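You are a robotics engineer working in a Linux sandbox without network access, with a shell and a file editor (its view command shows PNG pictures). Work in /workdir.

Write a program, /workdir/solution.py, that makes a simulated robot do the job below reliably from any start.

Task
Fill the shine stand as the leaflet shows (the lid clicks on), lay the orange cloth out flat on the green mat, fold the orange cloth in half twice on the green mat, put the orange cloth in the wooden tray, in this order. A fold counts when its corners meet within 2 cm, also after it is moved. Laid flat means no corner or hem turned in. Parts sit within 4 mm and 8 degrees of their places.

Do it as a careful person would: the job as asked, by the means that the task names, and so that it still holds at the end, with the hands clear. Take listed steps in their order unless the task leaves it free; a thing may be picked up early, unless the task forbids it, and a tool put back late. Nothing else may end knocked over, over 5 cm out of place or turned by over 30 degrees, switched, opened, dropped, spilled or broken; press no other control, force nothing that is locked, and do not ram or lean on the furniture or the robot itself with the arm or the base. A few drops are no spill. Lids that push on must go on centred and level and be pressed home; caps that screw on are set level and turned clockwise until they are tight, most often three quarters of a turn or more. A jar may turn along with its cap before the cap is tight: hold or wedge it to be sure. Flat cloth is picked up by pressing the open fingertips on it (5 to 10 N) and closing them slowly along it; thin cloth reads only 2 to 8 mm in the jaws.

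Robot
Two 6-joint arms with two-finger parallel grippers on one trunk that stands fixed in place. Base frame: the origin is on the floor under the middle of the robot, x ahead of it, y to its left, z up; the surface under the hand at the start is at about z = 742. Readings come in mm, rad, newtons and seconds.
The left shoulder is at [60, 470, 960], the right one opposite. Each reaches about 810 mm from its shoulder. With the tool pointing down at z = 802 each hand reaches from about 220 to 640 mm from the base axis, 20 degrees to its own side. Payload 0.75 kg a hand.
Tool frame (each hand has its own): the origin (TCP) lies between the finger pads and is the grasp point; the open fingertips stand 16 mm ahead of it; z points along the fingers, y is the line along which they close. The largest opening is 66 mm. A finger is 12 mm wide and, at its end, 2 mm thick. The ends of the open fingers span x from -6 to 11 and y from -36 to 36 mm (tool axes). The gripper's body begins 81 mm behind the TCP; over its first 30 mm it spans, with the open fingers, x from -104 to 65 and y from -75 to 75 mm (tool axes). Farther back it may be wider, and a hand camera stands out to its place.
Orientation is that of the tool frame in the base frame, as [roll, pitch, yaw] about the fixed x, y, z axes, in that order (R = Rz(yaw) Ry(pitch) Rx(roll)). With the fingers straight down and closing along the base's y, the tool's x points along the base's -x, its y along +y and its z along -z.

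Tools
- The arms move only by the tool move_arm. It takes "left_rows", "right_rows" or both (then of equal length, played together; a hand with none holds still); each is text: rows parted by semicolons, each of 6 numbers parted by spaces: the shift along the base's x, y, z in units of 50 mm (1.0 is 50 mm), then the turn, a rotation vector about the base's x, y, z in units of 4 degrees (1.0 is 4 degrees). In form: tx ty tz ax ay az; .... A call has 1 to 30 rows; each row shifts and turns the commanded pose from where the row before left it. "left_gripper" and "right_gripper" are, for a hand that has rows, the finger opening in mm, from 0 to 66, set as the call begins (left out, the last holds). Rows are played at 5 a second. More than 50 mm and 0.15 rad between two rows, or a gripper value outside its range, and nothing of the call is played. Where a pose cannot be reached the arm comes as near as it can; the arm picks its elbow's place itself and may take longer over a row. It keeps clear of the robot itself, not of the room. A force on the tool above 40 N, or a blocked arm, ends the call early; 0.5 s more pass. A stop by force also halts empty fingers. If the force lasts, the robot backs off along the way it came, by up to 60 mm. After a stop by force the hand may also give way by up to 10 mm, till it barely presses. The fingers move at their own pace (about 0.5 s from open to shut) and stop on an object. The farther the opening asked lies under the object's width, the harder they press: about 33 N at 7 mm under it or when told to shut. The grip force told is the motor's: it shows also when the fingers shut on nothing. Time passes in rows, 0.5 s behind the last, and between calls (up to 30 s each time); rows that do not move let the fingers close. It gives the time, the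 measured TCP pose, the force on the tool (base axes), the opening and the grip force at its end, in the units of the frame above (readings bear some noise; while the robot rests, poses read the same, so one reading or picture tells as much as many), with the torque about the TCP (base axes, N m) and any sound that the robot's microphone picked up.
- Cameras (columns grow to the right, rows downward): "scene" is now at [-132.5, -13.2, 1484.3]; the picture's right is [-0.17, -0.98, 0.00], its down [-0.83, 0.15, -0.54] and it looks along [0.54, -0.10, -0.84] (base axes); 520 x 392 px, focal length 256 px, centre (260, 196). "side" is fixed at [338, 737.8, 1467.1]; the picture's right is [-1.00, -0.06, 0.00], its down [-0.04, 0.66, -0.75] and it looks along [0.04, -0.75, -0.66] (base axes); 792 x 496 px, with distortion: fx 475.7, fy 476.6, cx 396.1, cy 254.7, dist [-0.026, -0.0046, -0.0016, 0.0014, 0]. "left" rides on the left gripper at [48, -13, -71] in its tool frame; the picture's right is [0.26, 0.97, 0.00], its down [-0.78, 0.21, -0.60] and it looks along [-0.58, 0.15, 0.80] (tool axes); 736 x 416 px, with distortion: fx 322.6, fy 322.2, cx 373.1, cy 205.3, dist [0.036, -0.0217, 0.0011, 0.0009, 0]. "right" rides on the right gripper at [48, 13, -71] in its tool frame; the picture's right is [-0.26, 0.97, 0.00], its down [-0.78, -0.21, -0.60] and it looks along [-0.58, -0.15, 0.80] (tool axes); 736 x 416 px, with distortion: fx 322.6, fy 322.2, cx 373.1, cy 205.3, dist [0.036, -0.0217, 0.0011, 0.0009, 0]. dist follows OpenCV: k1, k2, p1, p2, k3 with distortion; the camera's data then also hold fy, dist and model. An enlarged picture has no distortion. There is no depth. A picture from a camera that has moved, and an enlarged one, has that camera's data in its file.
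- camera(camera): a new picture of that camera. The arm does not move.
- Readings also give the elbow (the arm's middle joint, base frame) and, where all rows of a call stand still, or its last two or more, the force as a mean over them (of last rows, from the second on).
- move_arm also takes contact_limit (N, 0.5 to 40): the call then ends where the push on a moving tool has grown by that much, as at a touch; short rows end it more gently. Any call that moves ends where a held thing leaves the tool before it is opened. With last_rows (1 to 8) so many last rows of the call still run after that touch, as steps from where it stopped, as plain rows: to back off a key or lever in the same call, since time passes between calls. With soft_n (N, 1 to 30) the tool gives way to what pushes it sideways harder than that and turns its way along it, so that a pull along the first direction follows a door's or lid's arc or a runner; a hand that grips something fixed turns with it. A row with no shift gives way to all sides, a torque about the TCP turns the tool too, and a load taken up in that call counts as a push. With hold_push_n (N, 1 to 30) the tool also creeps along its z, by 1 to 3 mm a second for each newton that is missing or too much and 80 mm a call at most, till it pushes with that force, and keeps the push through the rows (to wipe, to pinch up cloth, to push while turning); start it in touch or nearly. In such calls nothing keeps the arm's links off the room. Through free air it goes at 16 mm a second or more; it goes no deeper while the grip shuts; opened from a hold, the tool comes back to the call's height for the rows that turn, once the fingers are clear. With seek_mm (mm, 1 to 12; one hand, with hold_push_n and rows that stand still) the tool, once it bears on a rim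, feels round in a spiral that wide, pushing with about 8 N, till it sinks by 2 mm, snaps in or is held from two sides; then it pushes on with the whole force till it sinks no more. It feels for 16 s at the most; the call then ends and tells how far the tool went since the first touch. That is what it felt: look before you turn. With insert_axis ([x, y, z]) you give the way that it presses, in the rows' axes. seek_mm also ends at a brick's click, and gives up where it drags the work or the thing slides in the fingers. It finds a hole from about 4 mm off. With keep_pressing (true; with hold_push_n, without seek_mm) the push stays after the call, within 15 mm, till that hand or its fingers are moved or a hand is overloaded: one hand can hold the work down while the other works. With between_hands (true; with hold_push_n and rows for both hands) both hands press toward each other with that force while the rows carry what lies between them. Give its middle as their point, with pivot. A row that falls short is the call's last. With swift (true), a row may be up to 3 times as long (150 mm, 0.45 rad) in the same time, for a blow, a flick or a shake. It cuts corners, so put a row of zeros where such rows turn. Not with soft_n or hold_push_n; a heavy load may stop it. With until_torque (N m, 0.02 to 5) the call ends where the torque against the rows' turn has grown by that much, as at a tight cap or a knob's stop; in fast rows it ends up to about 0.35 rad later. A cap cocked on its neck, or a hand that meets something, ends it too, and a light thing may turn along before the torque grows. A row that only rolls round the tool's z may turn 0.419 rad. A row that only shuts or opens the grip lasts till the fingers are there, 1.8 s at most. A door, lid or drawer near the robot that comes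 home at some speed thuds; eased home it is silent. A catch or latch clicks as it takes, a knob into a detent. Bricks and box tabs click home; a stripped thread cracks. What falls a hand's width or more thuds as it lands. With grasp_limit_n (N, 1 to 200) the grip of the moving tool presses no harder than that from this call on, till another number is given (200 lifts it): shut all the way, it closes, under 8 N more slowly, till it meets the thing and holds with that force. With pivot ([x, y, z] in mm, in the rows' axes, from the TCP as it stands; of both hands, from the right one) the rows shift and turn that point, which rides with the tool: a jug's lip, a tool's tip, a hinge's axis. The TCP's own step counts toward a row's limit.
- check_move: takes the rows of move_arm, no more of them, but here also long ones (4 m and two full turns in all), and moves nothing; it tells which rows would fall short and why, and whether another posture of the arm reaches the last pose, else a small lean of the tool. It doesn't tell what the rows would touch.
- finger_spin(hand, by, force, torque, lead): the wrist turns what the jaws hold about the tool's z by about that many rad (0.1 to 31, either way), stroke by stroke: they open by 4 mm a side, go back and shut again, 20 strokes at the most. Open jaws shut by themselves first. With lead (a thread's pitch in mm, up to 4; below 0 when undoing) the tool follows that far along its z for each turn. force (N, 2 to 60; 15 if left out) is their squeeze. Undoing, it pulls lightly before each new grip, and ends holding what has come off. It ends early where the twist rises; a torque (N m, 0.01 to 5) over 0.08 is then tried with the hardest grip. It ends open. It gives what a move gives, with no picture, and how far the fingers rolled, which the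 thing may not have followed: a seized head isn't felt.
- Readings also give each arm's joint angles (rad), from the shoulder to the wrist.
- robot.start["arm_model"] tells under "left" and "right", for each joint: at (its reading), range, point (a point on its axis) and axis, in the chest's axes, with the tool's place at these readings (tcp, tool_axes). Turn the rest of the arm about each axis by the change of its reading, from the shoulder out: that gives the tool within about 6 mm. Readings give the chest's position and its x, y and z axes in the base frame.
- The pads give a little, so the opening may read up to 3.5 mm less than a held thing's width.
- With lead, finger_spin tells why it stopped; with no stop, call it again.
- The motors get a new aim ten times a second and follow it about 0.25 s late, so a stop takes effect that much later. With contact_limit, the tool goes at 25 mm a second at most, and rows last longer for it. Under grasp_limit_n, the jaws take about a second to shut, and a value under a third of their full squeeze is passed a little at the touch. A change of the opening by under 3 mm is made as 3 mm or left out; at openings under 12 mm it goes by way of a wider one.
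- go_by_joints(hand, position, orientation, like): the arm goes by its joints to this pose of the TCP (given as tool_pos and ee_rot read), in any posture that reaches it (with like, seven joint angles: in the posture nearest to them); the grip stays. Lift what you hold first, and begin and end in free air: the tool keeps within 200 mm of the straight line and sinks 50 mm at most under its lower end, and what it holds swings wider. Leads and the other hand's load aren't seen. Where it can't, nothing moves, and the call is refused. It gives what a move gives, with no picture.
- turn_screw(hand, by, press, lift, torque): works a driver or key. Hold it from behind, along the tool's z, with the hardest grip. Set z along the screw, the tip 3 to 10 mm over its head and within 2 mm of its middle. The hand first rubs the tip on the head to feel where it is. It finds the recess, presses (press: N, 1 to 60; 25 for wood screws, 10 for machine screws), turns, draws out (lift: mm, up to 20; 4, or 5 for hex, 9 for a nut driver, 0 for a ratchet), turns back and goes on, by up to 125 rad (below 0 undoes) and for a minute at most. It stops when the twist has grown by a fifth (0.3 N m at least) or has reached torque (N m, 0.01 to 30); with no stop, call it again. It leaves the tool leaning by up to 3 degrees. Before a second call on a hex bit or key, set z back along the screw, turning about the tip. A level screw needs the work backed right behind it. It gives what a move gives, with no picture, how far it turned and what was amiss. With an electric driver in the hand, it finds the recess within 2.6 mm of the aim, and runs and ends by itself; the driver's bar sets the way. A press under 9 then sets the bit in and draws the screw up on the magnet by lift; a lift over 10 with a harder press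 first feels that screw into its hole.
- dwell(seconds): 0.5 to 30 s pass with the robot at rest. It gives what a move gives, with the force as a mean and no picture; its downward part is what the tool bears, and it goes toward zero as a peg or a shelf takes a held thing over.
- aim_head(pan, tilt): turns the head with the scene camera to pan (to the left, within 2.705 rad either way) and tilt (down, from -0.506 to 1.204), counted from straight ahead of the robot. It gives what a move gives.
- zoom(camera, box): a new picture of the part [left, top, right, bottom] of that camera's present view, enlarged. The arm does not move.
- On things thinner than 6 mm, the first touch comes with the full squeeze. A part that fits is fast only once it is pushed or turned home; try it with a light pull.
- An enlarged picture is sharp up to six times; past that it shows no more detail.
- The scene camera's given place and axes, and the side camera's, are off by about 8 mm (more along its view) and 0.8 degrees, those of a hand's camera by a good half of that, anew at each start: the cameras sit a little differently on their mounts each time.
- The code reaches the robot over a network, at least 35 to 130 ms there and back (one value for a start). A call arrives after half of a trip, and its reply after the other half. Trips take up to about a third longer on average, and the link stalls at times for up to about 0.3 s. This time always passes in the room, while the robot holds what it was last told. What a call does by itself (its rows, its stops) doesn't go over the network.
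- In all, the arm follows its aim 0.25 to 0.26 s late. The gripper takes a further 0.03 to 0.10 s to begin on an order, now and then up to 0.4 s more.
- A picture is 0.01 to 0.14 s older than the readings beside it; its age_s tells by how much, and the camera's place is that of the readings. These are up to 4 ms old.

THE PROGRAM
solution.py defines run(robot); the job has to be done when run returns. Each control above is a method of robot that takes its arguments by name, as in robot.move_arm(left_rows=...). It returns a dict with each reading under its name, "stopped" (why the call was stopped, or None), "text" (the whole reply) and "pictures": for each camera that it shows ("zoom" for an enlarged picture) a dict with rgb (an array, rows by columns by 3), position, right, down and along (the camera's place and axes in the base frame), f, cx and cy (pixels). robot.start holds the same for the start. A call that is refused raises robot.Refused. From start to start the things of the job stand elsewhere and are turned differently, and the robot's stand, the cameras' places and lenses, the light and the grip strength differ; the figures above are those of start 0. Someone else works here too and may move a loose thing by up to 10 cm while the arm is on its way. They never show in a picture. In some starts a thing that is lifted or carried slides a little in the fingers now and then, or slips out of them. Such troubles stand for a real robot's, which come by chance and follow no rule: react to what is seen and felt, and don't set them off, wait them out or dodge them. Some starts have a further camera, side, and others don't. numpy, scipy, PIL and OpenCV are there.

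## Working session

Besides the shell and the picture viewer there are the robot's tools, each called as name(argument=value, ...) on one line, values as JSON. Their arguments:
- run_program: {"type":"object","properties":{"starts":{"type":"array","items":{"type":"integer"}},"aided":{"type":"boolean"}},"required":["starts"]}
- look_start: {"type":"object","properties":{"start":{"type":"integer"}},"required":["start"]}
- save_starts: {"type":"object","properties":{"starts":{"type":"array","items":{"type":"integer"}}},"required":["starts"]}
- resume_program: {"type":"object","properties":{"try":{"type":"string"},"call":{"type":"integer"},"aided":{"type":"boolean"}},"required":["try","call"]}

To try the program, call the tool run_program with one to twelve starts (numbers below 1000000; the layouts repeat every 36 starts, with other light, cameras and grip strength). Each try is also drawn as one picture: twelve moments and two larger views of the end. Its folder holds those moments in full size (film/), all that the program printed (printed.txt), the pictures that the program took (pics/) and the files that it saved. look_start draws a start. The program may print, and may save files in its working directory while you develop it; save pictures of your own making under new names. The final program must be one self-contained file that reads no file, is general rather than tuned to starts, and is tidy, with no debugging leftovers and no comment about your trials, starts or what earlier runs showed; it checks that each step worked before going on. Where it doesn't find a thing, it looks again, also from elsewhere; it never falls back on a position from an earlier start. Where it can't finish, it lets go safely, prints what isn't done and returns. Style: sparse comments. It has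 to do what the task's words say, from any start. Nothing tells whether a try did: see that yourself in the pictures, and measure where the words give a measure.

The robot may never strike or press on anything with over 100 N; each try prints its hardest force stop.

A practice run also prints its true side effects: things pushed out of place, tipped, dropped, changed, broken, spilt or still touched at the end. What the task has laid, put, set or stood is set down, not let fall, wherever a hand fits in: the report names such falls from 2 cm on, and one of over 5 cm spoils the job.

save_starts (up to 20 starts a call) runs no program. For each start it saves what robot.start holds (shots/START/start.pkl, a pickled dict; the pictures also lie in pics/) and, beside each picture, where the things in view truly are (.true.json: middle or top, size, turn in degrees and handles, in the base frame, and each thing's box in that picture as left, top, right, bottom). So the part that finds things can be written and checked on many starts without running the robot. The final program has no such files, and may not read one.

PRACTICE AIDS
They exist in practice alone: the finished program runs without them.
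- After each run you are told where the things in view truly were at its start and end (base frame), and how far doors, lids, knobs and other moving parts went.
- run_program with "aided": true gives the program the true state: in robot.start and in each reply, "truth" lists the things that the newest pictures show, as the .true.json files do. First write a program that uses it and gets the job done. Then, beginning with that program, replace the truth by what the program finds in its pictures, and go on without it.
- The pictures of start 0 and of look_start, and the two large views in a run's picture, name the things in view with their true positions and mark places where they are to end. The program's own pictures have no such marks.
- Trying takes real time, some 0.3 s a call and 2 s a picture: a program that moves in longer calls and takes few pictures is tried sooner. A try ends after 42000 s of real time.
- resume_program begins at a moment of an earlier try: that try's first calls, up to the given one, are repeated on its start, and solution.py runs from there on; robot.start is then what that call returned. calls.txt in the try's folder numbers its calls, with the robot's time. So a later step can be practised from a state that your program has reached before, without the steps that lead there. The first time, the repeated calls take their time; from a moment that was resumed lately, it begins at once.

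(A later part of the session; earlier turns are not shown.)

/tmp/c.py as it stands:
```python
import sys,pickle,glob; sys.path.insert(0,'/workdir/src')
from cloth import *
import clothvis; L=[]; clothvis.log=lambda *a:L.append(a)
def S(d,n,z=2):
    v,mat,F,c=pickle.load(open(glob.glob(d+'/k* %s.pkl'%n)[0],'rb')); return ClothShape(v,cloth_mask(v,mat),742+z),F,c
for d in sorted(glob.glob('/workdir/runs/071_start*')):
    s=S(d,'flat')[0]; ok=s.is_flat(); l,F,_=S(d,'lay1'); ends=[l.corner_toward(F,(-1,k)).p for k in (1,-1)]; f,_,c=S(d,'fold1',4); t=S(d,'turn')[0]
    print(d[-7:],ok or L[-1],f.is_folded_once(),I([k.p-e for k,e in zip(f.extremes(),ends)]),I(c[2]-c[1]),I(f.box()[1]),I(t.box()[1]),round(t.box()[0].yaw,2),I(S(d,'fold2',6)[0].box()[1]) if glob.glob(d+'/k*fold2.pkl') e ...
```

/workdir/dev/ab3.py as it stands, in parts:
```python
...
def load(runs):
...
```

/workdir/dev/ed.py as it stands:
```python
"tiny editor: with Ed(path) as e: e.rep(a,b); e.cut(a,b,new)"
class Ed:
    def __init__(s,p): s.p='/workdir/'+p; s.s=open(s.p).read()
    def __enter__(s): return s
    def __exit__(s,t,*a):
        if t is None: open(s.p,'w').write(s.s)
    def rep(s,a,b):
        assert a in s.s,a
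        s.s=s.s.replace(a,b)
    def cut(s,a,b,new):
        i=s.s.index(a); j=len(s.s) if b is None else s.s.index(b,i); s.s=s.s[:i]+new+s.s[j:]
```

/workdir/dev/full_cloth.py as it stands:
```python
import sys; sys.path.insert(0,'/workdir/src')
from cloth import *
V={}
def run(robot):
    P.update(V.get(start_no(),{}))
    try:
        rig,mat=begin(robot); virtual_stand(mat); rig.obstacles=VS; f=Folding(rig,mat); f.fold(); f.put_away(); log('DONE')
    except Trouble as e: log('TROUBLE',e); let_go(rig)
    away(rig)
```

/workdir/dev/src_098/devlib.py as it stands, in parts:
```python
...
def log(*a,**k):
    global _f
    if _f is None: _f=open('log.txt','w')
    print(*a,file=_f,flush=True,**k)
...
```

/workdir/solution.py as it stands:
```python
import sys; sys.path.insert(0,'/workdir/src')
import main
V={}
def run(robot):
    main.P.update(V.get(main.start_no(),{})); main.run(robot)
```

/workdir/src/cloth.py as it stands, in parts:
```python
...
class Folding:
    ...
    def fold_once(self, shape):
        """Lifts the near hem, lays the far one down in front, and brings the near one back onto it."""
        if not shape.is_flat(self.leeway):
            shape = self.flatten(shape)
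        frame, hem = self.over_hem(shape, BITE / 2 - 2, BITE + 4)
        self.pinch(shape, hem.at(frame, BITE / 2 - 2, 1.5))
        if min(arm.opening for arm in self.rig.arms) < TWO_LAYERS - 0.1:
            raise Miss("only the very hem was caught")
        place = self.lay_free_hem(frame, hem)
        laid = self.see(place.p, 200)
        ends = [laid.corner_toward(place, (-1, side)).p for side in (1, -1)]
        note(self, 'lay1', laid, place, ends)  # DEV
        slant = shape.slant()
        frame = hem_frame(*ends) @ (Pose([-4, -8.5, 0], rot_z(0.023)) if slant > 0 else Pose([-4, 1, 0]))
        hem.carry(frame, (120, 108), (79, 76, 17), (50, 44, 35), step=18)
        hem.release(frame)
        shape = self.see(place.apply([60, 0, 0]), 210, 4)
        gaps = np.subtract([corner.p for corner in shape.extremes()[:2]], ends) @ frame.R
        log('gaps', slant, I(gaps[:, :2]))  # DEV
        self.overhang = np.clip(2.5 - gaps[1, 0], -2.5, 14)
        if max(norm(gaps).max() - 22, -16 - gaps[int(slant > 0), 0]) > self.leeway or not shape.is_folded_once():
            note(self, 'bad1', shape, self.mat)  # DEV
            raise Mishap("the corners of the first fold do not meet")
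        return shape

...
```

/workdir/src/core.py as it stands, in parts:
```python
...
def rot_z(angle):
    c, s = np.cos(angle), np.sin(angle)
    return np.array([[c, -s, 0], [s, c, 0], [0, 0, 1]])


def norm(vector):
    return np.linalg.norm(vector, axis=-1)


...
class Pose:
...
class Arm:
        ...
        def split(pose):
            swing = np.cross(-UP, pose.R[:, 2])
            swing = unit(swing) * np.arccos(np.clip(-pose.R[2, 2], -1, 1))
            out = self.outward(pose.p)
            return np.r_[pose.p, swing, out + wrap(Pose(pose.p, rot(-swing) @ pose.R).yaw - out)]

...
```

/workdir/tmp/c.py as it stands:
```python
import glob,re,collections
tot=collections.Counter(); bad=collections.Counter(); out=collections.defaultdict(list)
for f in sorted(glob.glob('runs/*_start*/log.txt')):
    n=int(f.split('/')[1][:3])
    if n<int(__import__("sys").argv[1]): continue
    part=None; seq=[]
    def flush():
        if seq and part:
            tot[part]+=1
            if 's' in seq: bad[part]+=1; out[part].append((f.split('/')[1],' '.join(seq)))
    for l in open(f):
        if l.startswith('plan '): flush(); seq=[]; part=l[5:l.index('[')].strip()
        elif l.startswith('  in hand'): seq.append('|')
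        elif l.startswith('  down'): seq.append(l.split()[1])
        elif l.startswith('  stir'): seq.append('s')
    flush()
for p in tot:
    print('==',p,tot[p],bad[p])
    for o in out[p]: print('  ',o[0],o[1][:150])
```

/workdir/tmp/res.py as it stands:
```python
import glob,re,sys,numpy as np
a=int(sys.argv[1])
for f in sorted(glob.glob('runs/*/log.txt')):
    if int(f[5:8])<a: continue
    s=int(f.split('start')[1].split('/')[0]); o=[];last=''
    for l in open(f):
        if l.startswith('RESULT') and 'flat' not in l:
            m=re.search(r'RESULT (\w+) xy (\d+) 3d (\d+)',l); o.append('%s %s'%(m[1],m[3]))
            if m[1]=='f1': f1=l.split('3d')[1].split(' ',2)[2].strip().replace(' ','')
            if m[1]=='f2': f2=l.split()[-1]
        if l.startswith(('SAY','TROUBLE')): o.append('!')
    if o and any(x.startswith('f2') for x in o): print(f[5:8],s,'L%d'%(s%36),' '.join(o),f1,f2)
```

run_program(starts=[696,464,493,529], aided=true)

```text
start 696: the program ran to its end; ended at 523 s after 357 calls; force stops 0; side effects: none; picture: runs/103_start696/film.png
truly, at the start (base frame, mm): small wax tin middle [349.0, 92.0, 754.0], turned -71.0 degrees; white lotion bottle middle [372.0, 274.0, 775.0], turned 178.0 degrees; red shine brush middle [445.0, 120.0, 755.0], turned -109.0 degrees; dauber middle [455.0, 230.0, 797.0], turned -90.0 degrees; blue tin lid middle [451.0, 293.0, 745.0], turned 69.0 degrees; orange cloth middle [505.0, -187.0, 753.0], its own corners [[593.0, -87.0, 744.0], [657.0, -232.0, 743.0], [455.0, -328.0, 743.0], [330.0, -95.0, 743.0]], 52% lying open; green mat top [545.0, -200.0, 742.0], turned -90.0 degrees; wooden tray top [515.0, -550.0, 745.0], turned -90.0 degrees; steel shank middle [405.0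, 350.0, 762.0], turned 0.0 degrees
truly, at the end (base frame, mm): small wax tin middle [546.0, 175.0, 762.0], turned -58.0 degrees; white lotion bottle middle [545.0, 81.0, 783.0], turned -164.0 degrees; red shine brush middle [607.0, 149.0, 763.0], turned 90.0 degrees; dauber middle [605.0, 59.0, 801.0], turned -77.0 degrees; blue tin lid middle [546.0, 175.0, 774.0], turned 144.0 degrees; orange cloth middle [512.0, -537.0, 750.0], its own corners [[601.0, -463.0, 750.0], [591.0, -465.0, 746.0], [597.0, -468.0, 747.0], [588.0, -467.0, 749.0]], 26% lying open; green mat top [545.0, -200.0, 742.0], turned -90.0 degrees; wooden tray top [515.0, -550.0, 745.0], turned -90.0 degrees; pale heel lift middle [405.0, 441.0, 763.0], turned -90.0 degrees; dark heel lift middle [405.0, 536.0, 763.0], turned -90.0 degrees; steel shank middle [405.0, 350.0, 762.0], turned 0.0 degrees; dark heel lift middle [510.0, 441.0, 763.0], turned -90.0 degrees; pale heel lift middle [510.0, 536.0, 763.0], turned -90.0 degrees; wooden tray middle [515.0, -550.0, 753.0], turned -90.0 degrees; cork filler middle [510.0, 350.0, 762.0], turned 0.0 degrees; steel toe plate middle [616.0, 439.0, 761.0], turned -90.0 degrees
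The job is done.

start 464: the program ran to its end; ended at 483 s after 334 calls; force stops 0; side effects: none; picture: runs/103_start464/film.png
truly, at the start (base frame, mm): small wax tin middle [475.0, 125.0, 754.0], turned 47.0 degrees; white lotion bottle middle [363.0, 171.0, 775.0], turned 76.0 degrees; red shine brush middle [460.0, 213.0, 755.0], turned 163.0 degrees; dauber middle [505.0, 280.0, 797.0], turned -90.0 degrees; blue tin lid middle [611.0, 325.0, 745.0], turned -119.0 degrees; orange cloth middle [557.0, -133.0, 753.0], its own corners [[646.0, -33.0, 744.0], [709.0, -178.0, 743.0], [503.0, -273.0, 743.0], [382.0, -41.0, 743.0]], 52% lying open; green mat top [595.0, -150.0, 742.0], turned -90.0 degrees; wooden tray top [565.0, -500.0, 745.0], turned -90.0 degrees; dark heel lift middle [455.0, 586.0, 763.0], turned -90.0 degrees; pale heel lift middle [455.0, 491.0, 763.0], turned -90.0 degrees; pale heel lift middle [560.0, 586.0, 763.0], turned -90.0 degrees; dark heel lift middle [560.0, 491.0, 763.0], turned -90.0 degrees; steel shank middle [455.0, 400.0, 762.0], turned 0.0 degrees; ribbed top piece middle [665.0, 586.0, 763.0], turned -90.0 degrees; leather midsole middle [590.0, 975.0, 762.0], turned 0.0 degrees; cork filler middle [560.0, 400.0, 762.0], turned 0.0 degrees
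truly, at the end (base frame, mm): small wax tin middle [595.0, 226.0, 762.0], turned 109.0 degrees; white lotion bottle middle [595.0, 131.0, 783.0], turned 91.0 degrees; red shine brush middle [656.0, 200.0, 763.0], turned 90.0 degrees; dauber middle [656.0, 109.0, 801.0], turned 0.0 degrees; blue tin lid middle [595.0, 226.0, 774.0], turned -89.0 degrees; orange cloth middle [562.0, -501.0, 750.0], its own corners [[651.0, -427.0, 754.0], [643.0, -434.0, 746.0], [650.0, -436.0, 746.0], [638.0, -425.0, 749.0]], 25% lying open; green mat top [595.0, -150.0, 742.0], turned -90.0 degrees; wooden tray top [565.0, -500.0, 745.0], turned -90.0 degrees; pale heel lift middle [455.0, 491.0, 763.0], turned -90.0 degrees; steel shank middle [455.0, 400.0, 762.0], turned 0.0 degrees; dark heel lift middle [455.0, 586.0, 763.0], turned -90.0 degrees; dark heel lift middle [560.0, 491.0, 763.0], turned -90.0 degrees; cork filler middle [560.0, 400.0, 762.0], turned 0.0 degrees; wooden tray middle [565.0, -500.0, 753.0], turned -90.0 degrees; pale heel lift middle [560.0, 586.0, 763.0], turned -90.0 degrees
The job is done.

start 493: the program ran to its end; ended at 472 s after 328 calls; force stops 0; side effects: none; picture: runs/103_start493/film.png
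truly, at the start (base frame, mm): small wax tin middle [346.0, 109.0, 754.0], turned 102.0 degrees; white lotion bottle middle [346.0, 324.0, 775.0], turned -108.0 degrees; red shine brush middle [435.0, 107.0, 756.0], turned -115.0 degrees; dauber middle [455.0, 280.0, 797.0], turned -90.0 degrees; blue tin lid middle [374.0, 229.0, 745.0], turned 83.0 degrees; orange cloth middle [559.0, -182.0, 752.0], its own corners [[654.0, -90.0, 743.0], [704.0, -241.0, 743.0], [505.0, -317.0, 743.0], [396.0, -73.0, 743.0]], 53% lying open; green mat top [545.0, -150.0, 742.0], turned -90.0 degrees; wooden tray top [515.0, -500.0, 745.0], turned -90.0 degrees; steel shank middle [405.0, 400.0, 762.0], turned 0.0 degrees; cork filler middle [510.0, 400.0, 762.0], turned 0.0 degrees; pale heel lift middle [405.0, 491.0, 763.0], turned -90.0 degrees
truly, at the end (base frame, mm): small wax tin middle [545.0, 226.0, 762.0], turned 132.0 degrees; white lotion bottle middle [545.0, 131.0, 783.0], turned -124.0 degrees; red shine brush middle [606.0, 200.0, 763.0], turned -90.0 degrees; dauber middle [606.0, 109.0, 801.0], turned -91.0 degrees; blue tin lid middle [545.0, 226.0, 774.0], turned 69.0 degrees; orange cloth middle [511.0, -489.0, 750.0], its own corners [[603.0, -417.0, 752.0], [592.0, -418.0, 746.0], [595.0, -420.0, 747.0], [593.0, -420.0, 750.0]], 26% lying open; green mat top [545.0, -150.0, 742.0], turned -90.0 degrees; wooden tray top [515.0, -500.0, 745.0], turned -90.0 degrees; pale heel lift middle [405.0, 491.0, 763.0], turned -90.0 degrees; steel shank middle [405.0, 400.0, 762.0], turned 0.0 degrees; dark heel lift middle [405.0, 586.0, 763.0], turned -90.0 degrees; dark heel lift middle [510.0, 491.0, 763.0], turned -90.0 degrees; wooden tray middle [515.0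, -500.0, 753.0], turned -90.0 degrees; cork filler middle [510.0, 400.0, 762.0], turned 0.0 degrees; pale heel lift middle [510.0, 586.0, 763.0], turned -90.0 degrees; steel toe plate middle [616.0, 488.0, 761.0], turned -90.0 degrees
The job is done.

start 529: the program ran to its end; ended at 481 s after 328 calls; force stops 0; side effects: none; picture: runs/103_start529/film.png
truly, at the start (base frame, mm): small wax tin middle [346.0, 109.0, 754.0], turned 102.0 degrees; white lotion bottle middle [346.0, 324.0, 775.0], turned -108.0 degrees; red shine brush middle [435.0, 107.0, 756.0], turned -115.0 degrees; dauber middle [455.0, 280.0, 797.0], turned -90.0 degrees; blue tin lid middle [374.0, 229.0, 745.0], turned 83.0 degrees; orange cloth middle [559.0, -182.0, 752.0], its own corners [[654.0, -90.0, 743.0], [704.0, -241.0, 743.0], [505.0, -317.0, 743.0], [396.0, -73.0, 743.0]], 53% lying open; green mat top [545.0, -150.0, 742.0], turned -90.0 degrees; wooden tray top [515.0, -500.0, 745.0], turned -90.0 degrees; steel shank middle [405.0, 400.0, 762.0], turned 0.0 degrees; cork filler middle [510.0, 400.0, 762.0], turned 0.0 degrees; pale heel lift middle [405.0, 491.0, 763.0], turned -90.0 degrees
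truly, at the end (base frame, mm): small wax tin middle [545.0, 226.0, 762.0], turned 134.0 degrees; white lotion bottle middle [545.0, 131.0, 783.0], turned -137.0 degrees; red shine brush middle [606.0, 200.0, 763.0], turned -90.0 degrees; dauber middle [606.0, 108.0, 801.0], turned -89.0 degrees; blue tin lid middle [545.0, 226.0, 774.0], turned 68.0 degrees; orange cloth middle [507.0, -492.0, 751.0], its own corners [[600.0, -426.0, 753.0], [582.0, -420.0, 746.0], [595.0, -423.0, 746.0], [595.0, -429.0, 751.0]], 25% lying open; green mat top [545.0, -150.0, 742.0], turned -90.0 degrees; wooden tray top [515.0, -500.0, 745.0], turned -90.0 degrees; pale heel lift middle [405.0, 491.0, 763.0], turned -90.0 degrees; steel shank middle [405.0, 400.0, 762.0], turned 0.0 degrees; dark heel lift middle [405.0, 586.0, 763.0], turned -90.0 degrees; dark heel lift middle [510.0, 491.0, 763.0], turned -90.0 degrees; cork filler middle [510.0, 400.0, 762.0], turned 0.0 degrees; wooden tray middle [515.0, -500.0, 753.0], turned -90.0 degrees; pale heel lift middle [510.0, 586.0, 763.0], turned -90.0 degrees; steel toe plate middle [616.0, 488.0, 761.0], turned -90.0 degrees
The job is done.
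```

```bash
cd /workdir; python3 tmp/res.py 103; grep -h "in hand" runs/103_start696/log.txt; python3 tmp/c.py 103; grep -h "^gaps\|NOTE flat\|NOTE lay1" runs/10[23]_start*/log.txt | cut -c1-200 | head -70
```

```text
103 464 L32 f1 9 f2 20 pat 21 face 22 stow 17 [[8,-3,2],[-5,-6,0]] [[2,1,9],[-7,4,1],[-5,-6,1],[0,13,6]]
103 493 L25 f1 8 f2 15 pat 13 face 12 stow 13 [[5,-5,2],[0,-4,1]] [[1,-6,13],[-2,2,1],[3,-2,2],[-7,-1,10]]
103 529 L25 f1 11 f2 16 pat 15 face 15 stow 20 [[-4,-8,6],[-6,-6,0]] [[-6,1,8],[-2,11,1],[-1,-3,1],[-12,1,8]]
103 696 L12 f1 10 f2 14 pat 13 face 13 stow 14 [[8,-5,2],[-2,-7,0]] [[-5,-3,12],[-11,3,1],[-5,-4,1],[-9,6,8]]
  in hand 1.0 [ 1.5  0.1 -0.5] [-0.2  0.5  0. ] TRUE 0.2 -0.0 -0.0 t1
  in hand 0.72 [-0.6  0.4 -0.1] [ 0.  -0.4  0. ] TRUE -0.3 0.5 0.8 t1
  in hand 0.97 [ 0.5 -0.2 -0.2] [ 0.   0.1 -0.2] TRUE -0.1 -0.8 -0.4 t1
  in hand 0.84 [-0.4  0.2  0.7] [-0.6  0.1  0.1] TRUE -0.2 0.2 0.6 t1
  in hand 0.9 [ 0.2  0.4 -0.5] [ 0.7 -0.7 -0.2] TRUE -0.3 -0.1 0.2 t2
  in hand 0.93 [-0.6 -0.5 -2.9] [-1.8 15.2  0.1] TRUE -0.2 0.2 -0.6 t19
  in hand 0.88 [ 0.1  0.1 -0.2] [ 0.4  0.7 -0.3] TRUE 1.0 -0.7 -0.6 t4
== wax tin 4 3
   103_start464 | 7.6 s 1.8
   103_start529 | 8.3 s -0.3
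   103_start696 | 8.5 s 1.1
== tin lid 4 2
   103_start464 | 6.4 s 0.7
   103_start696 | 6.7 s 3.8 s 2.7
== brush 4 3
   103_start464 | 9.7 s 0.0
   103_start529 | 8.0 s -1.4
   103_start696 | 10.1 s 0.1
== bottle 4 0
== dauber 4 1
   103_start696 | 29.3 s 29.1 s 28.7 s 28.6 s 4.9 4.9 | | 30.6 s 30.2 s 28.4 s 0.5
NOTE flat0 FL,FR,NR,NL [[151,145,2],[148,-145,1],[-201,-156,1],[-200,140,1]] seen 
NOTE flat FL,FR,NR,NL [[150,143,2],[146,-146,1],[-210,-157,1],[-205,139,1]] seen 
NOTE lay1 FL,FR,NR,NL [[-62,156,1],[-57,-135,1],[184,-148,146],[184,143,148]] seen [[-62,157],[-58,-134]]
gaps 1 [[-4,1],[7,-16]]
NOTE flat0 FL,FR,NR,NL [[148,189,2],[178,-102,1],[-166,-152,1],[-199,141,1]] seen 
NOTE flat FL,FR,NR,NL [[148,189,1],[177,-102,1],[-174,-153,1],[-206,144,1]] seen 
NOTE lay1 FL,FR,NR,NL [[-59,163,1],[-58,-129,5],[182,-141,148],[183,146,148]] seen [[-60,163],[-55,-129]]
gaps 1 [[-6,1],[-4,-7]]
NOTE flat0 FL,FR,NR,NL [[116,216,2],[172,-69,1],[-172,-150,1],[-218,142,4]] seen 
NOTE flat FL,FR,NR,NL [[115,215,2],[170,-71,1],[-178,-150,1],[-227,143,-1]] seen 
NOTE flat0 FL,FR,NR,NL [[134,203,2],[175,-90,1],[-170,-148,1],[-204,144,1]] seen 
NOTE flat FL,FR,NR,NL [[134,203,2],[175,-90,1],[-174,-149,1],[-214,146,1]] seen 
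NOTE lay1 FL,FR,NR,NL [[-47,164,1],[-57,-131,1],[183,-147,148],[184,142,144]] seen [[-47,164],[-58,-131]]
gaps 1 [[-6,1],[3,-11]]
NOTE flat0 FL,FR,NR,NL [[137,203,2],[178,-84,1],[-163,-150,1],[-207,141,2]] seen 
NOTE flat FL,FR,NR,NL [[137,203,2],[178,-84,1],[-169,-150,1],[-212,141,1]] seen 
NOTE lay1 FL,FR,NR,NL [[-48,168,1],[-53,-122,1],[184,-144,148],[190,146,149]] seen [[-49,168],[-53,-121]]
gaps 1 [[-7,1],[-5,-9]]
NOTE flat0 FL,FR,NR,NL [[152,146,2],[149,-147,1],[-199,-156,1],[-200,139,1]] seen 
NOTE flat FL,FR,NR,NL [[151,145,2],[147,-148,1],[-209,-156,1],[-205,141,1]] seen 
NOTE lay1 FL,FR,NR,NL [[-51,163,1],[-54,-129,1],[182,-147,146],[183,146,148]] seen [[-51,163],[-54,-128]]
gaps 1 [[-7,2],[3,-11]]
NOTE flat0 FL,FR,NR,NL [[146,196,1],[179,-95,1],[-170,-146,1],[-199,144,1]] seen 
NOTE flat FL,FR,NR,NL [[144,196,1],[177,-95,1],[-174,-148,1],[-208,147,3]] seen 
NOTE lay1 FL,FR,NR,NL [[-49,169,1],[-49,-124,3],[180,-141,148],[171,139,137]] seen [[-50,169],[-48,-123]]
gaps 1 [[-21,2],[-13,-4]]
NOTE flat0 FL,FR,NR,NL [[134,206,2],[175,-82,1],[-164,-150,1],[-209,142,1]] seen 
NOTE flat FL,FR,NR,NL [[135,206,2],[175,-82,1],[-169,-149,1],[-213,147,1]] seen 
NOTE lay1 FL,FR,NR,NL [[-55,165,1],[-61,-126,1],[182,-145,144],[183,144,143]] seen [[-55,165],[-61,-125]]
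gaps 1 [[-4,1],[-2,-13]]
NOTE flat0 FL,FR,NR,NL [[144,196,2],[181,-95,2],[-163,-154,1],[-206,139,1]] seen 
NOTE flat FL,FR,NR,NL [[144,196,2],[181,-95,2],[-168,-155,1],[-208,139,1]] seen 
NOTE lay1 FL,FR,NR,NL [[-57,163,1],[-56,-130,1],[183,-141,148],[185,143,145]] seen [[-57,163],[-56,-130]]
gaps 1 [[-3,0],[1,-12]]
NOTE flat0 FL,FR,NR,NL [[127,208,2],[176,-78,1],[-165,-153,1],[-212,139,5]] seen 
NOTE flat FL,FR,NR,NL [[127,208,2],[176,-78,1],[-168,-154,1],[-220,140,1]] seen 
NOTE lay1 FL,FR,NR,NL [[-52,163,1],[-53,-126,1],[185,-144,148],[187,146,148]] seen [[-52,164],[-53,-125]]
gaps 1 [[-10,0],[-8,-11]]
NOTE flat0 FL,FR,NR,NL [[125,208,2],[176,-80,1],[-164,-150,1],[-216,139,4]] seen 
NOTE flat FL,FR,NR,NL [[125,208,2],[176,-80,1],[-173,-153,1],[-222,140,1]] seen 
NOTE lay1 FL,FR,NR,NL [[-51,167,1],[-59,-125,1],[181,-145,146],[186,144,145]] seen [[-52,167],[-60,-124]]
gaps 1 [[-4,2],[-1,-11]]
NOTE flat0 FL,FR,NR,NL [[139,197,2],[177,-92,1],[-164,-153,1],[-209,136,1]] seen 
NOTE flat FL,FR,NR,NL [[139,197,2],[177,-92,1],[-169,-154,1],[-213,140,1]] seen 
NOTE lay1 FL,FR,NR,NL [[-58,168,1],[-62,-123,1],[181,-143,147],[185,145,145]] seen [[-58,168],[-62,-123]]
gaps 1 [[-7,1],[-1,-11]]
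NOTE flat0 FL,FR,NR,NL [[121,209,2],[174,-80,1],[-171,-153,1],[-211,138,1]] seen 
NOTE flat FL,FR,NR,NL [[121,209,2],[174,-80,1],[-173,-154,1],[-222,139,0]] seen 
NOTE lay1 FL,FR,NR,NL [[-46,171,1],[-57,-120,1],[181,-146,144],[184,144,150]] seen [[-47,171],[-57,-119]]
gaps 1 [[-5,1],[-8,-7]]
NOTE flat0 FL,FR,NR,NL [[144,193,1],[178,-98,1],[-165,-149,1],[-202,142,4]] seen 
NOTE flat FL,FR,NR,NL [[143,192,1],[178,-98,1],[-173,-151,1],[-206,144,1]] seen 
NOTE lay1 FL,FR,NR,NL [[-61,159,1],[-61,-134,1],[182,-146,147],[187,144,145]] seen [[-62,160],[-61,-133]]
gaps 1 [[-6,1],[0,-10]]
NOTE flat0 FL,FR,NR,NL [[123,209,2],[174,-80,1],[-171,-150,1],[-211,139,7]] seen 
NOTE flat FL,FR,NR,NL [[123,209,2],[171,-79,1],[-173,-150,1],[-227,142,-1]] seen 
NOTE lay1 FL,FR,NR,NL [[-54,158,1],[-55,-134,1],[184,-147,147],[180,142,153]] seen [[-55,158],[-56,-134]]
gaps 1 [[-11,2],[-7,-8]]
NOTE flat0 FL,FR,NR,NL [[133,202,2],[175,-85,1],[-165,-150,1],[-209,140,3]] seen 
NOTE flat FL,FR,NR,NL [[133,202,2],[175,-85,1],[-173,-152,1],[-215,144,1]] seen 
NOTE lay1 FL,FR,NR,NL [[-50,167,1],[-53,-123,1],[182,-143,147],[185,145,146]] seen [[-50,167],[-53,-123]]
gaps 1 [[-7,2],[-1,-11]]
```

```bash
cd /workdir; grep -n "rot_z(0.0[0-9]*)) if slant\|Pose(\[-4" dev/cloth_0[78]*.py dev/src_098/cloth.py | cut -c1-200; cat > tmp/f1.py <<'E'
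import glob,re,sys,json,numpy as np,collections,pickle
np.set_printoptions(precision=1,suppress=True,linewidth=170)
a=int(sys.argv[1]); R=[]
MAT={}
for f in glob.glob('runs/*/cal.pkl')+glob.glob('runs/*/flat.pkl'): pass
for f in sorted(glob.glob('runs/*/log.txt')):
    if int(f[5:8])<a: continue
    s=int(f.split('start')[1].split('/')[0]); r={}; bad=False
    for l in open(f):
        if l.startswith(('SAY','TROUBLE')) and 'f1' not in r: bad=True
        if l.startswith('gaps'): r['slant']=int(l.split()[1]); r['gaps']=np.array(json.loads(l.split()[2]))
        if l.startswith('NOTE lay1'): r['lay']=np.array(json.loads(l.split()[3]))
        if l.startswith('RESULT f1') and 'f1' not in r: r['f1']=np.array(json.loads(l[l.index('[['):]))
        if l.startswith('RESULT f2') and 'f2' not in r: r['f2']=np.array(json.loads(l[l.index('[['):]))
        if l.startswith('RESULT stow'): r['end']=int(l.split()[5]); r['stow']=np.array(json.loads(l[l.index('[['):]))
    if 'f1' in r and not bad: r['s']=s; r['run']=f[5:8]; R.append(r)
pickle.dump(R,open('tmp/f1.pkl','wb'))
G=collections.defaultdict(list)
for r in R: G[r['s']%36].append(r)
for k in sorted(G): print(k,'L',[int(r['f1'][0,0]) for r in G[k]],'R',[int(r['f1'][1,0]) for r in G[k]],'end',[r.get('end') for r in G[k]])
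E
python3 tmp/f1.py 83
```

```text
dev/cloth_085.py:263:        frame = hem_frame(*ends) @ Pose([-4, -9.5 * slant, 0], rot_z(0.023 * slant))
dev/src_098/cloth.py:282:        frame = hem_frame(*ends) @ (Pose([-4, -8.5, 0], rot_z(0.023)) if slant > 0 else Pose([-4, 1, 0]))
0 L [5, 3, 2, -4, 5, 4] R [7, 4, 1, 1, -2, -7] end [11, 26, 29, 17, 13, 13]
1 L [6, 4, 4, 7, 4, 5, 4] R [-5, 3, 1, -1, 3, 0, -1] end [19, 13, None, 11, 12, 14, 17]
2 L [6, 3, 5, 5] R [-2, 1, 3, 4] end [13, 20, 14, 14]
3 L [2, 4, 2, 5, 8] R [3, 2, 2, 3, -2] end [27, 18, 10, 16, 33]
4 L [3, 3] R [4, 2] end [13, 11]
5 L [7, 3, 5, 6, 8, 6] R [-12, -3, -2, -2, -3, -2] end [30, 13, 12, 16, 14, 15]
6 L [0, 6, 0] R [1, 6, 6] end [12, 16, 11]
7 L [5, 2, 4, 8, 6, 8] R [-6, 3, 2, 5, 3, 4] end [23, 12, 19, None, 11, 16]
8 L [5, 5, 5, 5, 1, 7, 5, 4, 5, 4, 5, 8, 6] R [-3, 0, 4, -1, 7, -3, 3, -2, -1, -2, -6, -4, 2] end [13, 29, 31, 24, 13, 32, 12, 22, 12, 12, 13, 14, 14]
9 L [7, 7, 8, 4, 6] R [2, 5, 2, 3, 4] end [16, None, 23, 12, 10]
10 L [4, 4] R [0, 0] end [13, 13]
11 L [6, 6, 5, 6] R [2, 3, 2, -2] end [13, 14, 15, 12]
12 L [-6, 3, 8, 7, 4, 7, 0, 6, 5, 15, 1, 5, 5, 5, 7, 7, 4, 2, 8] R [8, -2, 4, -2, 0, -1, 3, -3, 4, -8, -3, 4, 3, -1, -3, -6, -3, -2, -2] end [18, 14, None, 14, 13, 13, 14, 14, 16, 17, 17, 13, 14, 14, 12, 11, 15, 15, 14]
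13 L [6, 7, 4, 0] R [0, 3, -3, -10] end [15, 27, None, None]
14 L [0, 3, 0, 1, 1] R [2, 0, 2, 1, -3] end [12, None, 24, None, 12]
15 L [3, -1, 4, 5, 8, 4] R [-9, 2, 4, 1, 6, 5] end [16, 11, 33, None, 12, 16]
16 L [0, 9, 9, 4, 7] R [-5, -1, 3, 1, 5] end [19, 16, 19, None, 16]
17 L [3] R [3] end [15]
20 L [3, 6] R [6, 1] end [9, 13]
25 L [7, -8, 5, -4] R [-2, -15, 0, -6] end [14, 24, 13, 20]
32 L [7, 7, 5, 3, 8, 5, 8, 8, 6, 4, 2, 5, 8] R [0, -4, -4, -4, -16, -1, -2, 0, -1, -2, -3, -6, -5] end [11, 20, 18, 16, 18, 17, 12, 26, 13, 12, 14, 18, 17]
```

```bash
cd /workdir; python3 tmp/f1.py 95 >/dev/null; python3 - <<'E'
import pickle,numpy as np
np.set_printoptions(precision=1,suppress=True,linewidth=170)
R=[r for r in pickle.load(open('tmp/f1.pkl','rb')) if 'stow' in r and 'f2' in r and r['slant']>0]
print(len(R))
for name,sel in (('gap>=2',lambda g:g>=2),('-3..1',lambda g:-3<=g<2),('<-3',lambda g:g<-3)):
    S=[r for r in R if sel(r['f1'][1,0])]
    print(name,len(S),'end',sorted(r['end'] for r in S))
    for key in ('f2','stow'):
        a=np.array([r[key]-r[key][1:3].mean(0) for r in S],float)
        if key=='stow': a=np.stack([a[...,1],-a[...,0],a[...,2]],-1)
        print(' ',key,'mean',a.mean(0).round(1).tolist(),'sd',a.std(0).round(1).tolist())
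    d=np.array([np.linalg.norm(r['stow'][:,None]-r['stow'][None],axis=-1) for r in S]); iu=np.triu_indices(4,1)
    print('  pairs FL-FR FL-NR FL-NL FR-NR FR-NL NR-NL',d.mean(0)[iu],d.max(0)[iu])
E
```

```text
54
gap>=2 14 end [9, 10, 11, 11, 12, 13, 14, 14, 14, 14, 15, 16, 16, 16]
  f2 mean [[5.5, 0.8, 12.5], [-3.8, 1.5, -0.2], [3.8, -1.5, 0.2], [-4.7, 6.2, 9.5]] sd [[2.4, 2.5, 2.6], [0.9, 1.2, 0.2], [0.9, 1.2, 0.2], [2.6, 3.7, 2.4]]
  stow mean [[4.7, -4.8, 5.5], [0.5, 1.7, -0.4], [-0.5, -1.7, 0.4], [-1.0, 6.0, 3.7]] sd [[2.5, 3.3, 1.6], [0.5, 0.6, 0.2], [0.5, 0.6, 0.2], [2.1, 4.8, 1.1]]
  pairs FL-FR FL-NR FL-NL FR-NR FR-NL NR-NL [10.6  8.9 12.9  3.7  7.7  8.8] [14.4 12.2 16.1  6.8 13.5 16. ]
-3..1 28 end [11, 12, 12, 12, 12, 12, 12, 12, 13, 13, 13, 13, 13, 13, 14, 14, 14, 14, 14, 14, 15, 15, 15, 17, 17, 17, 22, 26]
  f2 mean [[2.2, -2.5, 10.3], [-2.6, 3.2, -0.2], [2.6, -3.2, 0.2], [-3.3, 5.0, 7.3]] sd [[3.9, 3.8, 2.7], [0.9, 0.9, 0.2], [0.9, 0.9, 0.2], [3.9, 4.3, 2.0]]
  stow mean [[3.6, -6.0, 6.4], [0.7, 2.5, -0.2], [-0.7, -2.5, 0.2], [1.1, 5.4, 3.7]] sd [[3.4, 4.7, 1.8], [0.7, 0.7, 0.2], [0.7, 0.7, 0.2], [4.1, 4.9, 1.6]]
  pairs FL-FR FL-NR FL-NL FR-NR FR-NL NR-NL [12.4  9.9 12.4  5.5  7.9 10.3] [25.7 17.7 21.8  8.1 17.1 19.1]
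<-3 12 end [11, 13, 13, 14, 16, 17, 18, 18, 18, 20, 20, 24]
  f2 mean [[1.1, -1.1, 8.3], [-0.9, 6.3, 0.0], [0.9, -6.3, 0.0], [-4.9, 2.2, 7.5]] sd [[3.9, 2.6, 1.6], [1.3, 1.6, 0.0], [1.3, 1.6, 0.0], [5.5, 5.1, 2.5]]
  stow mean [[1.2, -7.3, 6.2], [1.0, 5.7, 0.0], [-1.0, -5.7, 0.0], [-3.3, -0.6, 4.6]] sd [[3.8, 4.0, 2.8], [0.7, 1.9, 0.0], [0.7, 1.9, 0.0], [6.1, 5.6, 1.4]]
  pairs FL-FR FL-NR FL-NL FR-NR FR-NL NR-NL [15.5  8.8 11.2 11.7 12.  10.2] [24.2 12.1 18.3 19.4 18.6 16.6]
```

```bash
cd /workdir; python3 - <<'E'
import pickle,numpy as np
np.set_printoptions(precision=2,suppress=True,linewidth=170)
R=[r for r in pickle.load(open('tmp/f1.pkl','rb')) if 'stow' in r and 'f2' in r and r['slant']>0]
X=np.array([[1,r['f1'][0,0],r['f1'][0,1],r['f1'][1,0]] for r in R],float)
a=np.array([r['stow']-r['stow'][1:3].mean(0) for r in R],float); a=np.stack([a[...,1],-a[...,0],a[...,2]],-1)
for name,y in (('NL-FL y',a[:,3,1]-a[:,0,1]),('NL-FL x',a[:,3,0]-a[:,0,0]),('top y',(a[:,3,1]+a[:,0,1])/2),('top x',(a[:,3,0]+a[:,0,0])/2),('FR-NR y',a[:,1,1]-a[:,2,1]),('end',np.array([r['end'] for r in R]))):
    c,*_=np.linalg.lstsq(X,y,rcond=None); print(name,c,'mean %.1f sd %.1f res %.1f'%(y.mean(),y.std(),(y-X@c).std()))
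for r,b in sorted(zip(R,a),key=lambda x:x[0]['f1'][0,0]): print(r['f1'][0,:2],int(b[3,1]-b[0,1]),r['end'],end=' | ')
E
```

```text
NL-FL y [15.9  -0.06  0.84  0.59] mean 10.2 sd 4.0 res 3.3
NL-FL x [ 0.69 -0.11  0.72  0.  ] mean -3.8 sd 4.2 res 4.0
top y [-6.26  0.6  -0.52  0.19] mean -0.9 sd 4.6 res 4.1
top x [1.13 0.29 0.13 0.21] mean 1.5 sd 3.6 res 3.3
FR-NR y [ 5.97 -0.21 -0.01 -0.71] mean 6.0 sd 3.7 res 1.8
end [18.55 -0.32  0.5  -0.18] mean 14.6 sd 3.3 res 2.8
[-8 -3] 6 24 | [-4 -8] 5 20 | [ 0 -8] 11 14 | [  0 -10] 10 11 | [ 1 -6] 11 12 | [ 1 -6] 9 17 | [ 2 -8] 13 14 | [ 2 -6] 11 15 | [ 3 -7] 10 15 | [ 3 -5] 9 11 | [ 3 -6] 4 16 | [ 3 -9] 6 9 | [ 4 -4] 19 22 | [ 4 -7] 11 12 | [ 4 -5] 12 13 | [ 4 -9] 5 13 | [ 4 -6] 17 17 | [ 4 -6] 12 13 | [ 4 -7] 15 16 | [ 4 -6] 9 12 | [ 4 -5] 8 15 | [ 5 -5] 10 12 | [ 5 -5] 10 12 | [ 5 -3] 10 13 | [ 5 -8] 9 14 | [ 5 -7] 15 16 | [ 5 -5] -3 18 | [ 5 -7] 10 13 | [ 5 -4] 14 17 | [ 5 -7] 13 14 | [ 5 -3] 11 14 | [ 5 -2] 4 18 | [ 5 -5] 10 13 | [ 6 -5] 12 15 | [ 6 -3] 12 12 | [ 6 -7] 9 10 | [ 6 -5] 12 14 | [ 6 -5] 12 13 | [ 6 -7] 11 13 | [ 6 -6] 9 14 | [ 7 -3] 11 14 | [ 7 -4] 9 13 | [ 7 -8] 9 11 | [ 7 -2] 16 20 | [ 7 -6] 10 12 | [ 7 -3] 10 11 | [ 7 -5] 13 14 | [ 8 -7] 16 16 | [ 8 -5] -3 18 | [ 8 -3] 9 12 | [ 8 -4] 10 26 | [ 8 -2] 13 14 | [ 8 -3] 13 17 | [ 8 -5] 13 14 | 
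```

```bash
cd /workdir; cat > tmp/e.py <<'E'
from ed import Ed
with Ed('src/cloth.py') as e:
    e.rep("Pose([-4, -8.5, 0], rot_z(0.023))","Pose([-2, -10.5, 0], rot_z(0.036))")
    e.rep("norm(gaps).max() - 22,","norm(gaps).max() - 24,")
E
PYTHONPATH=dev python3 tmp/e.py; cp dev/full_cloth.py solution.py
```

```text
(no output)
```

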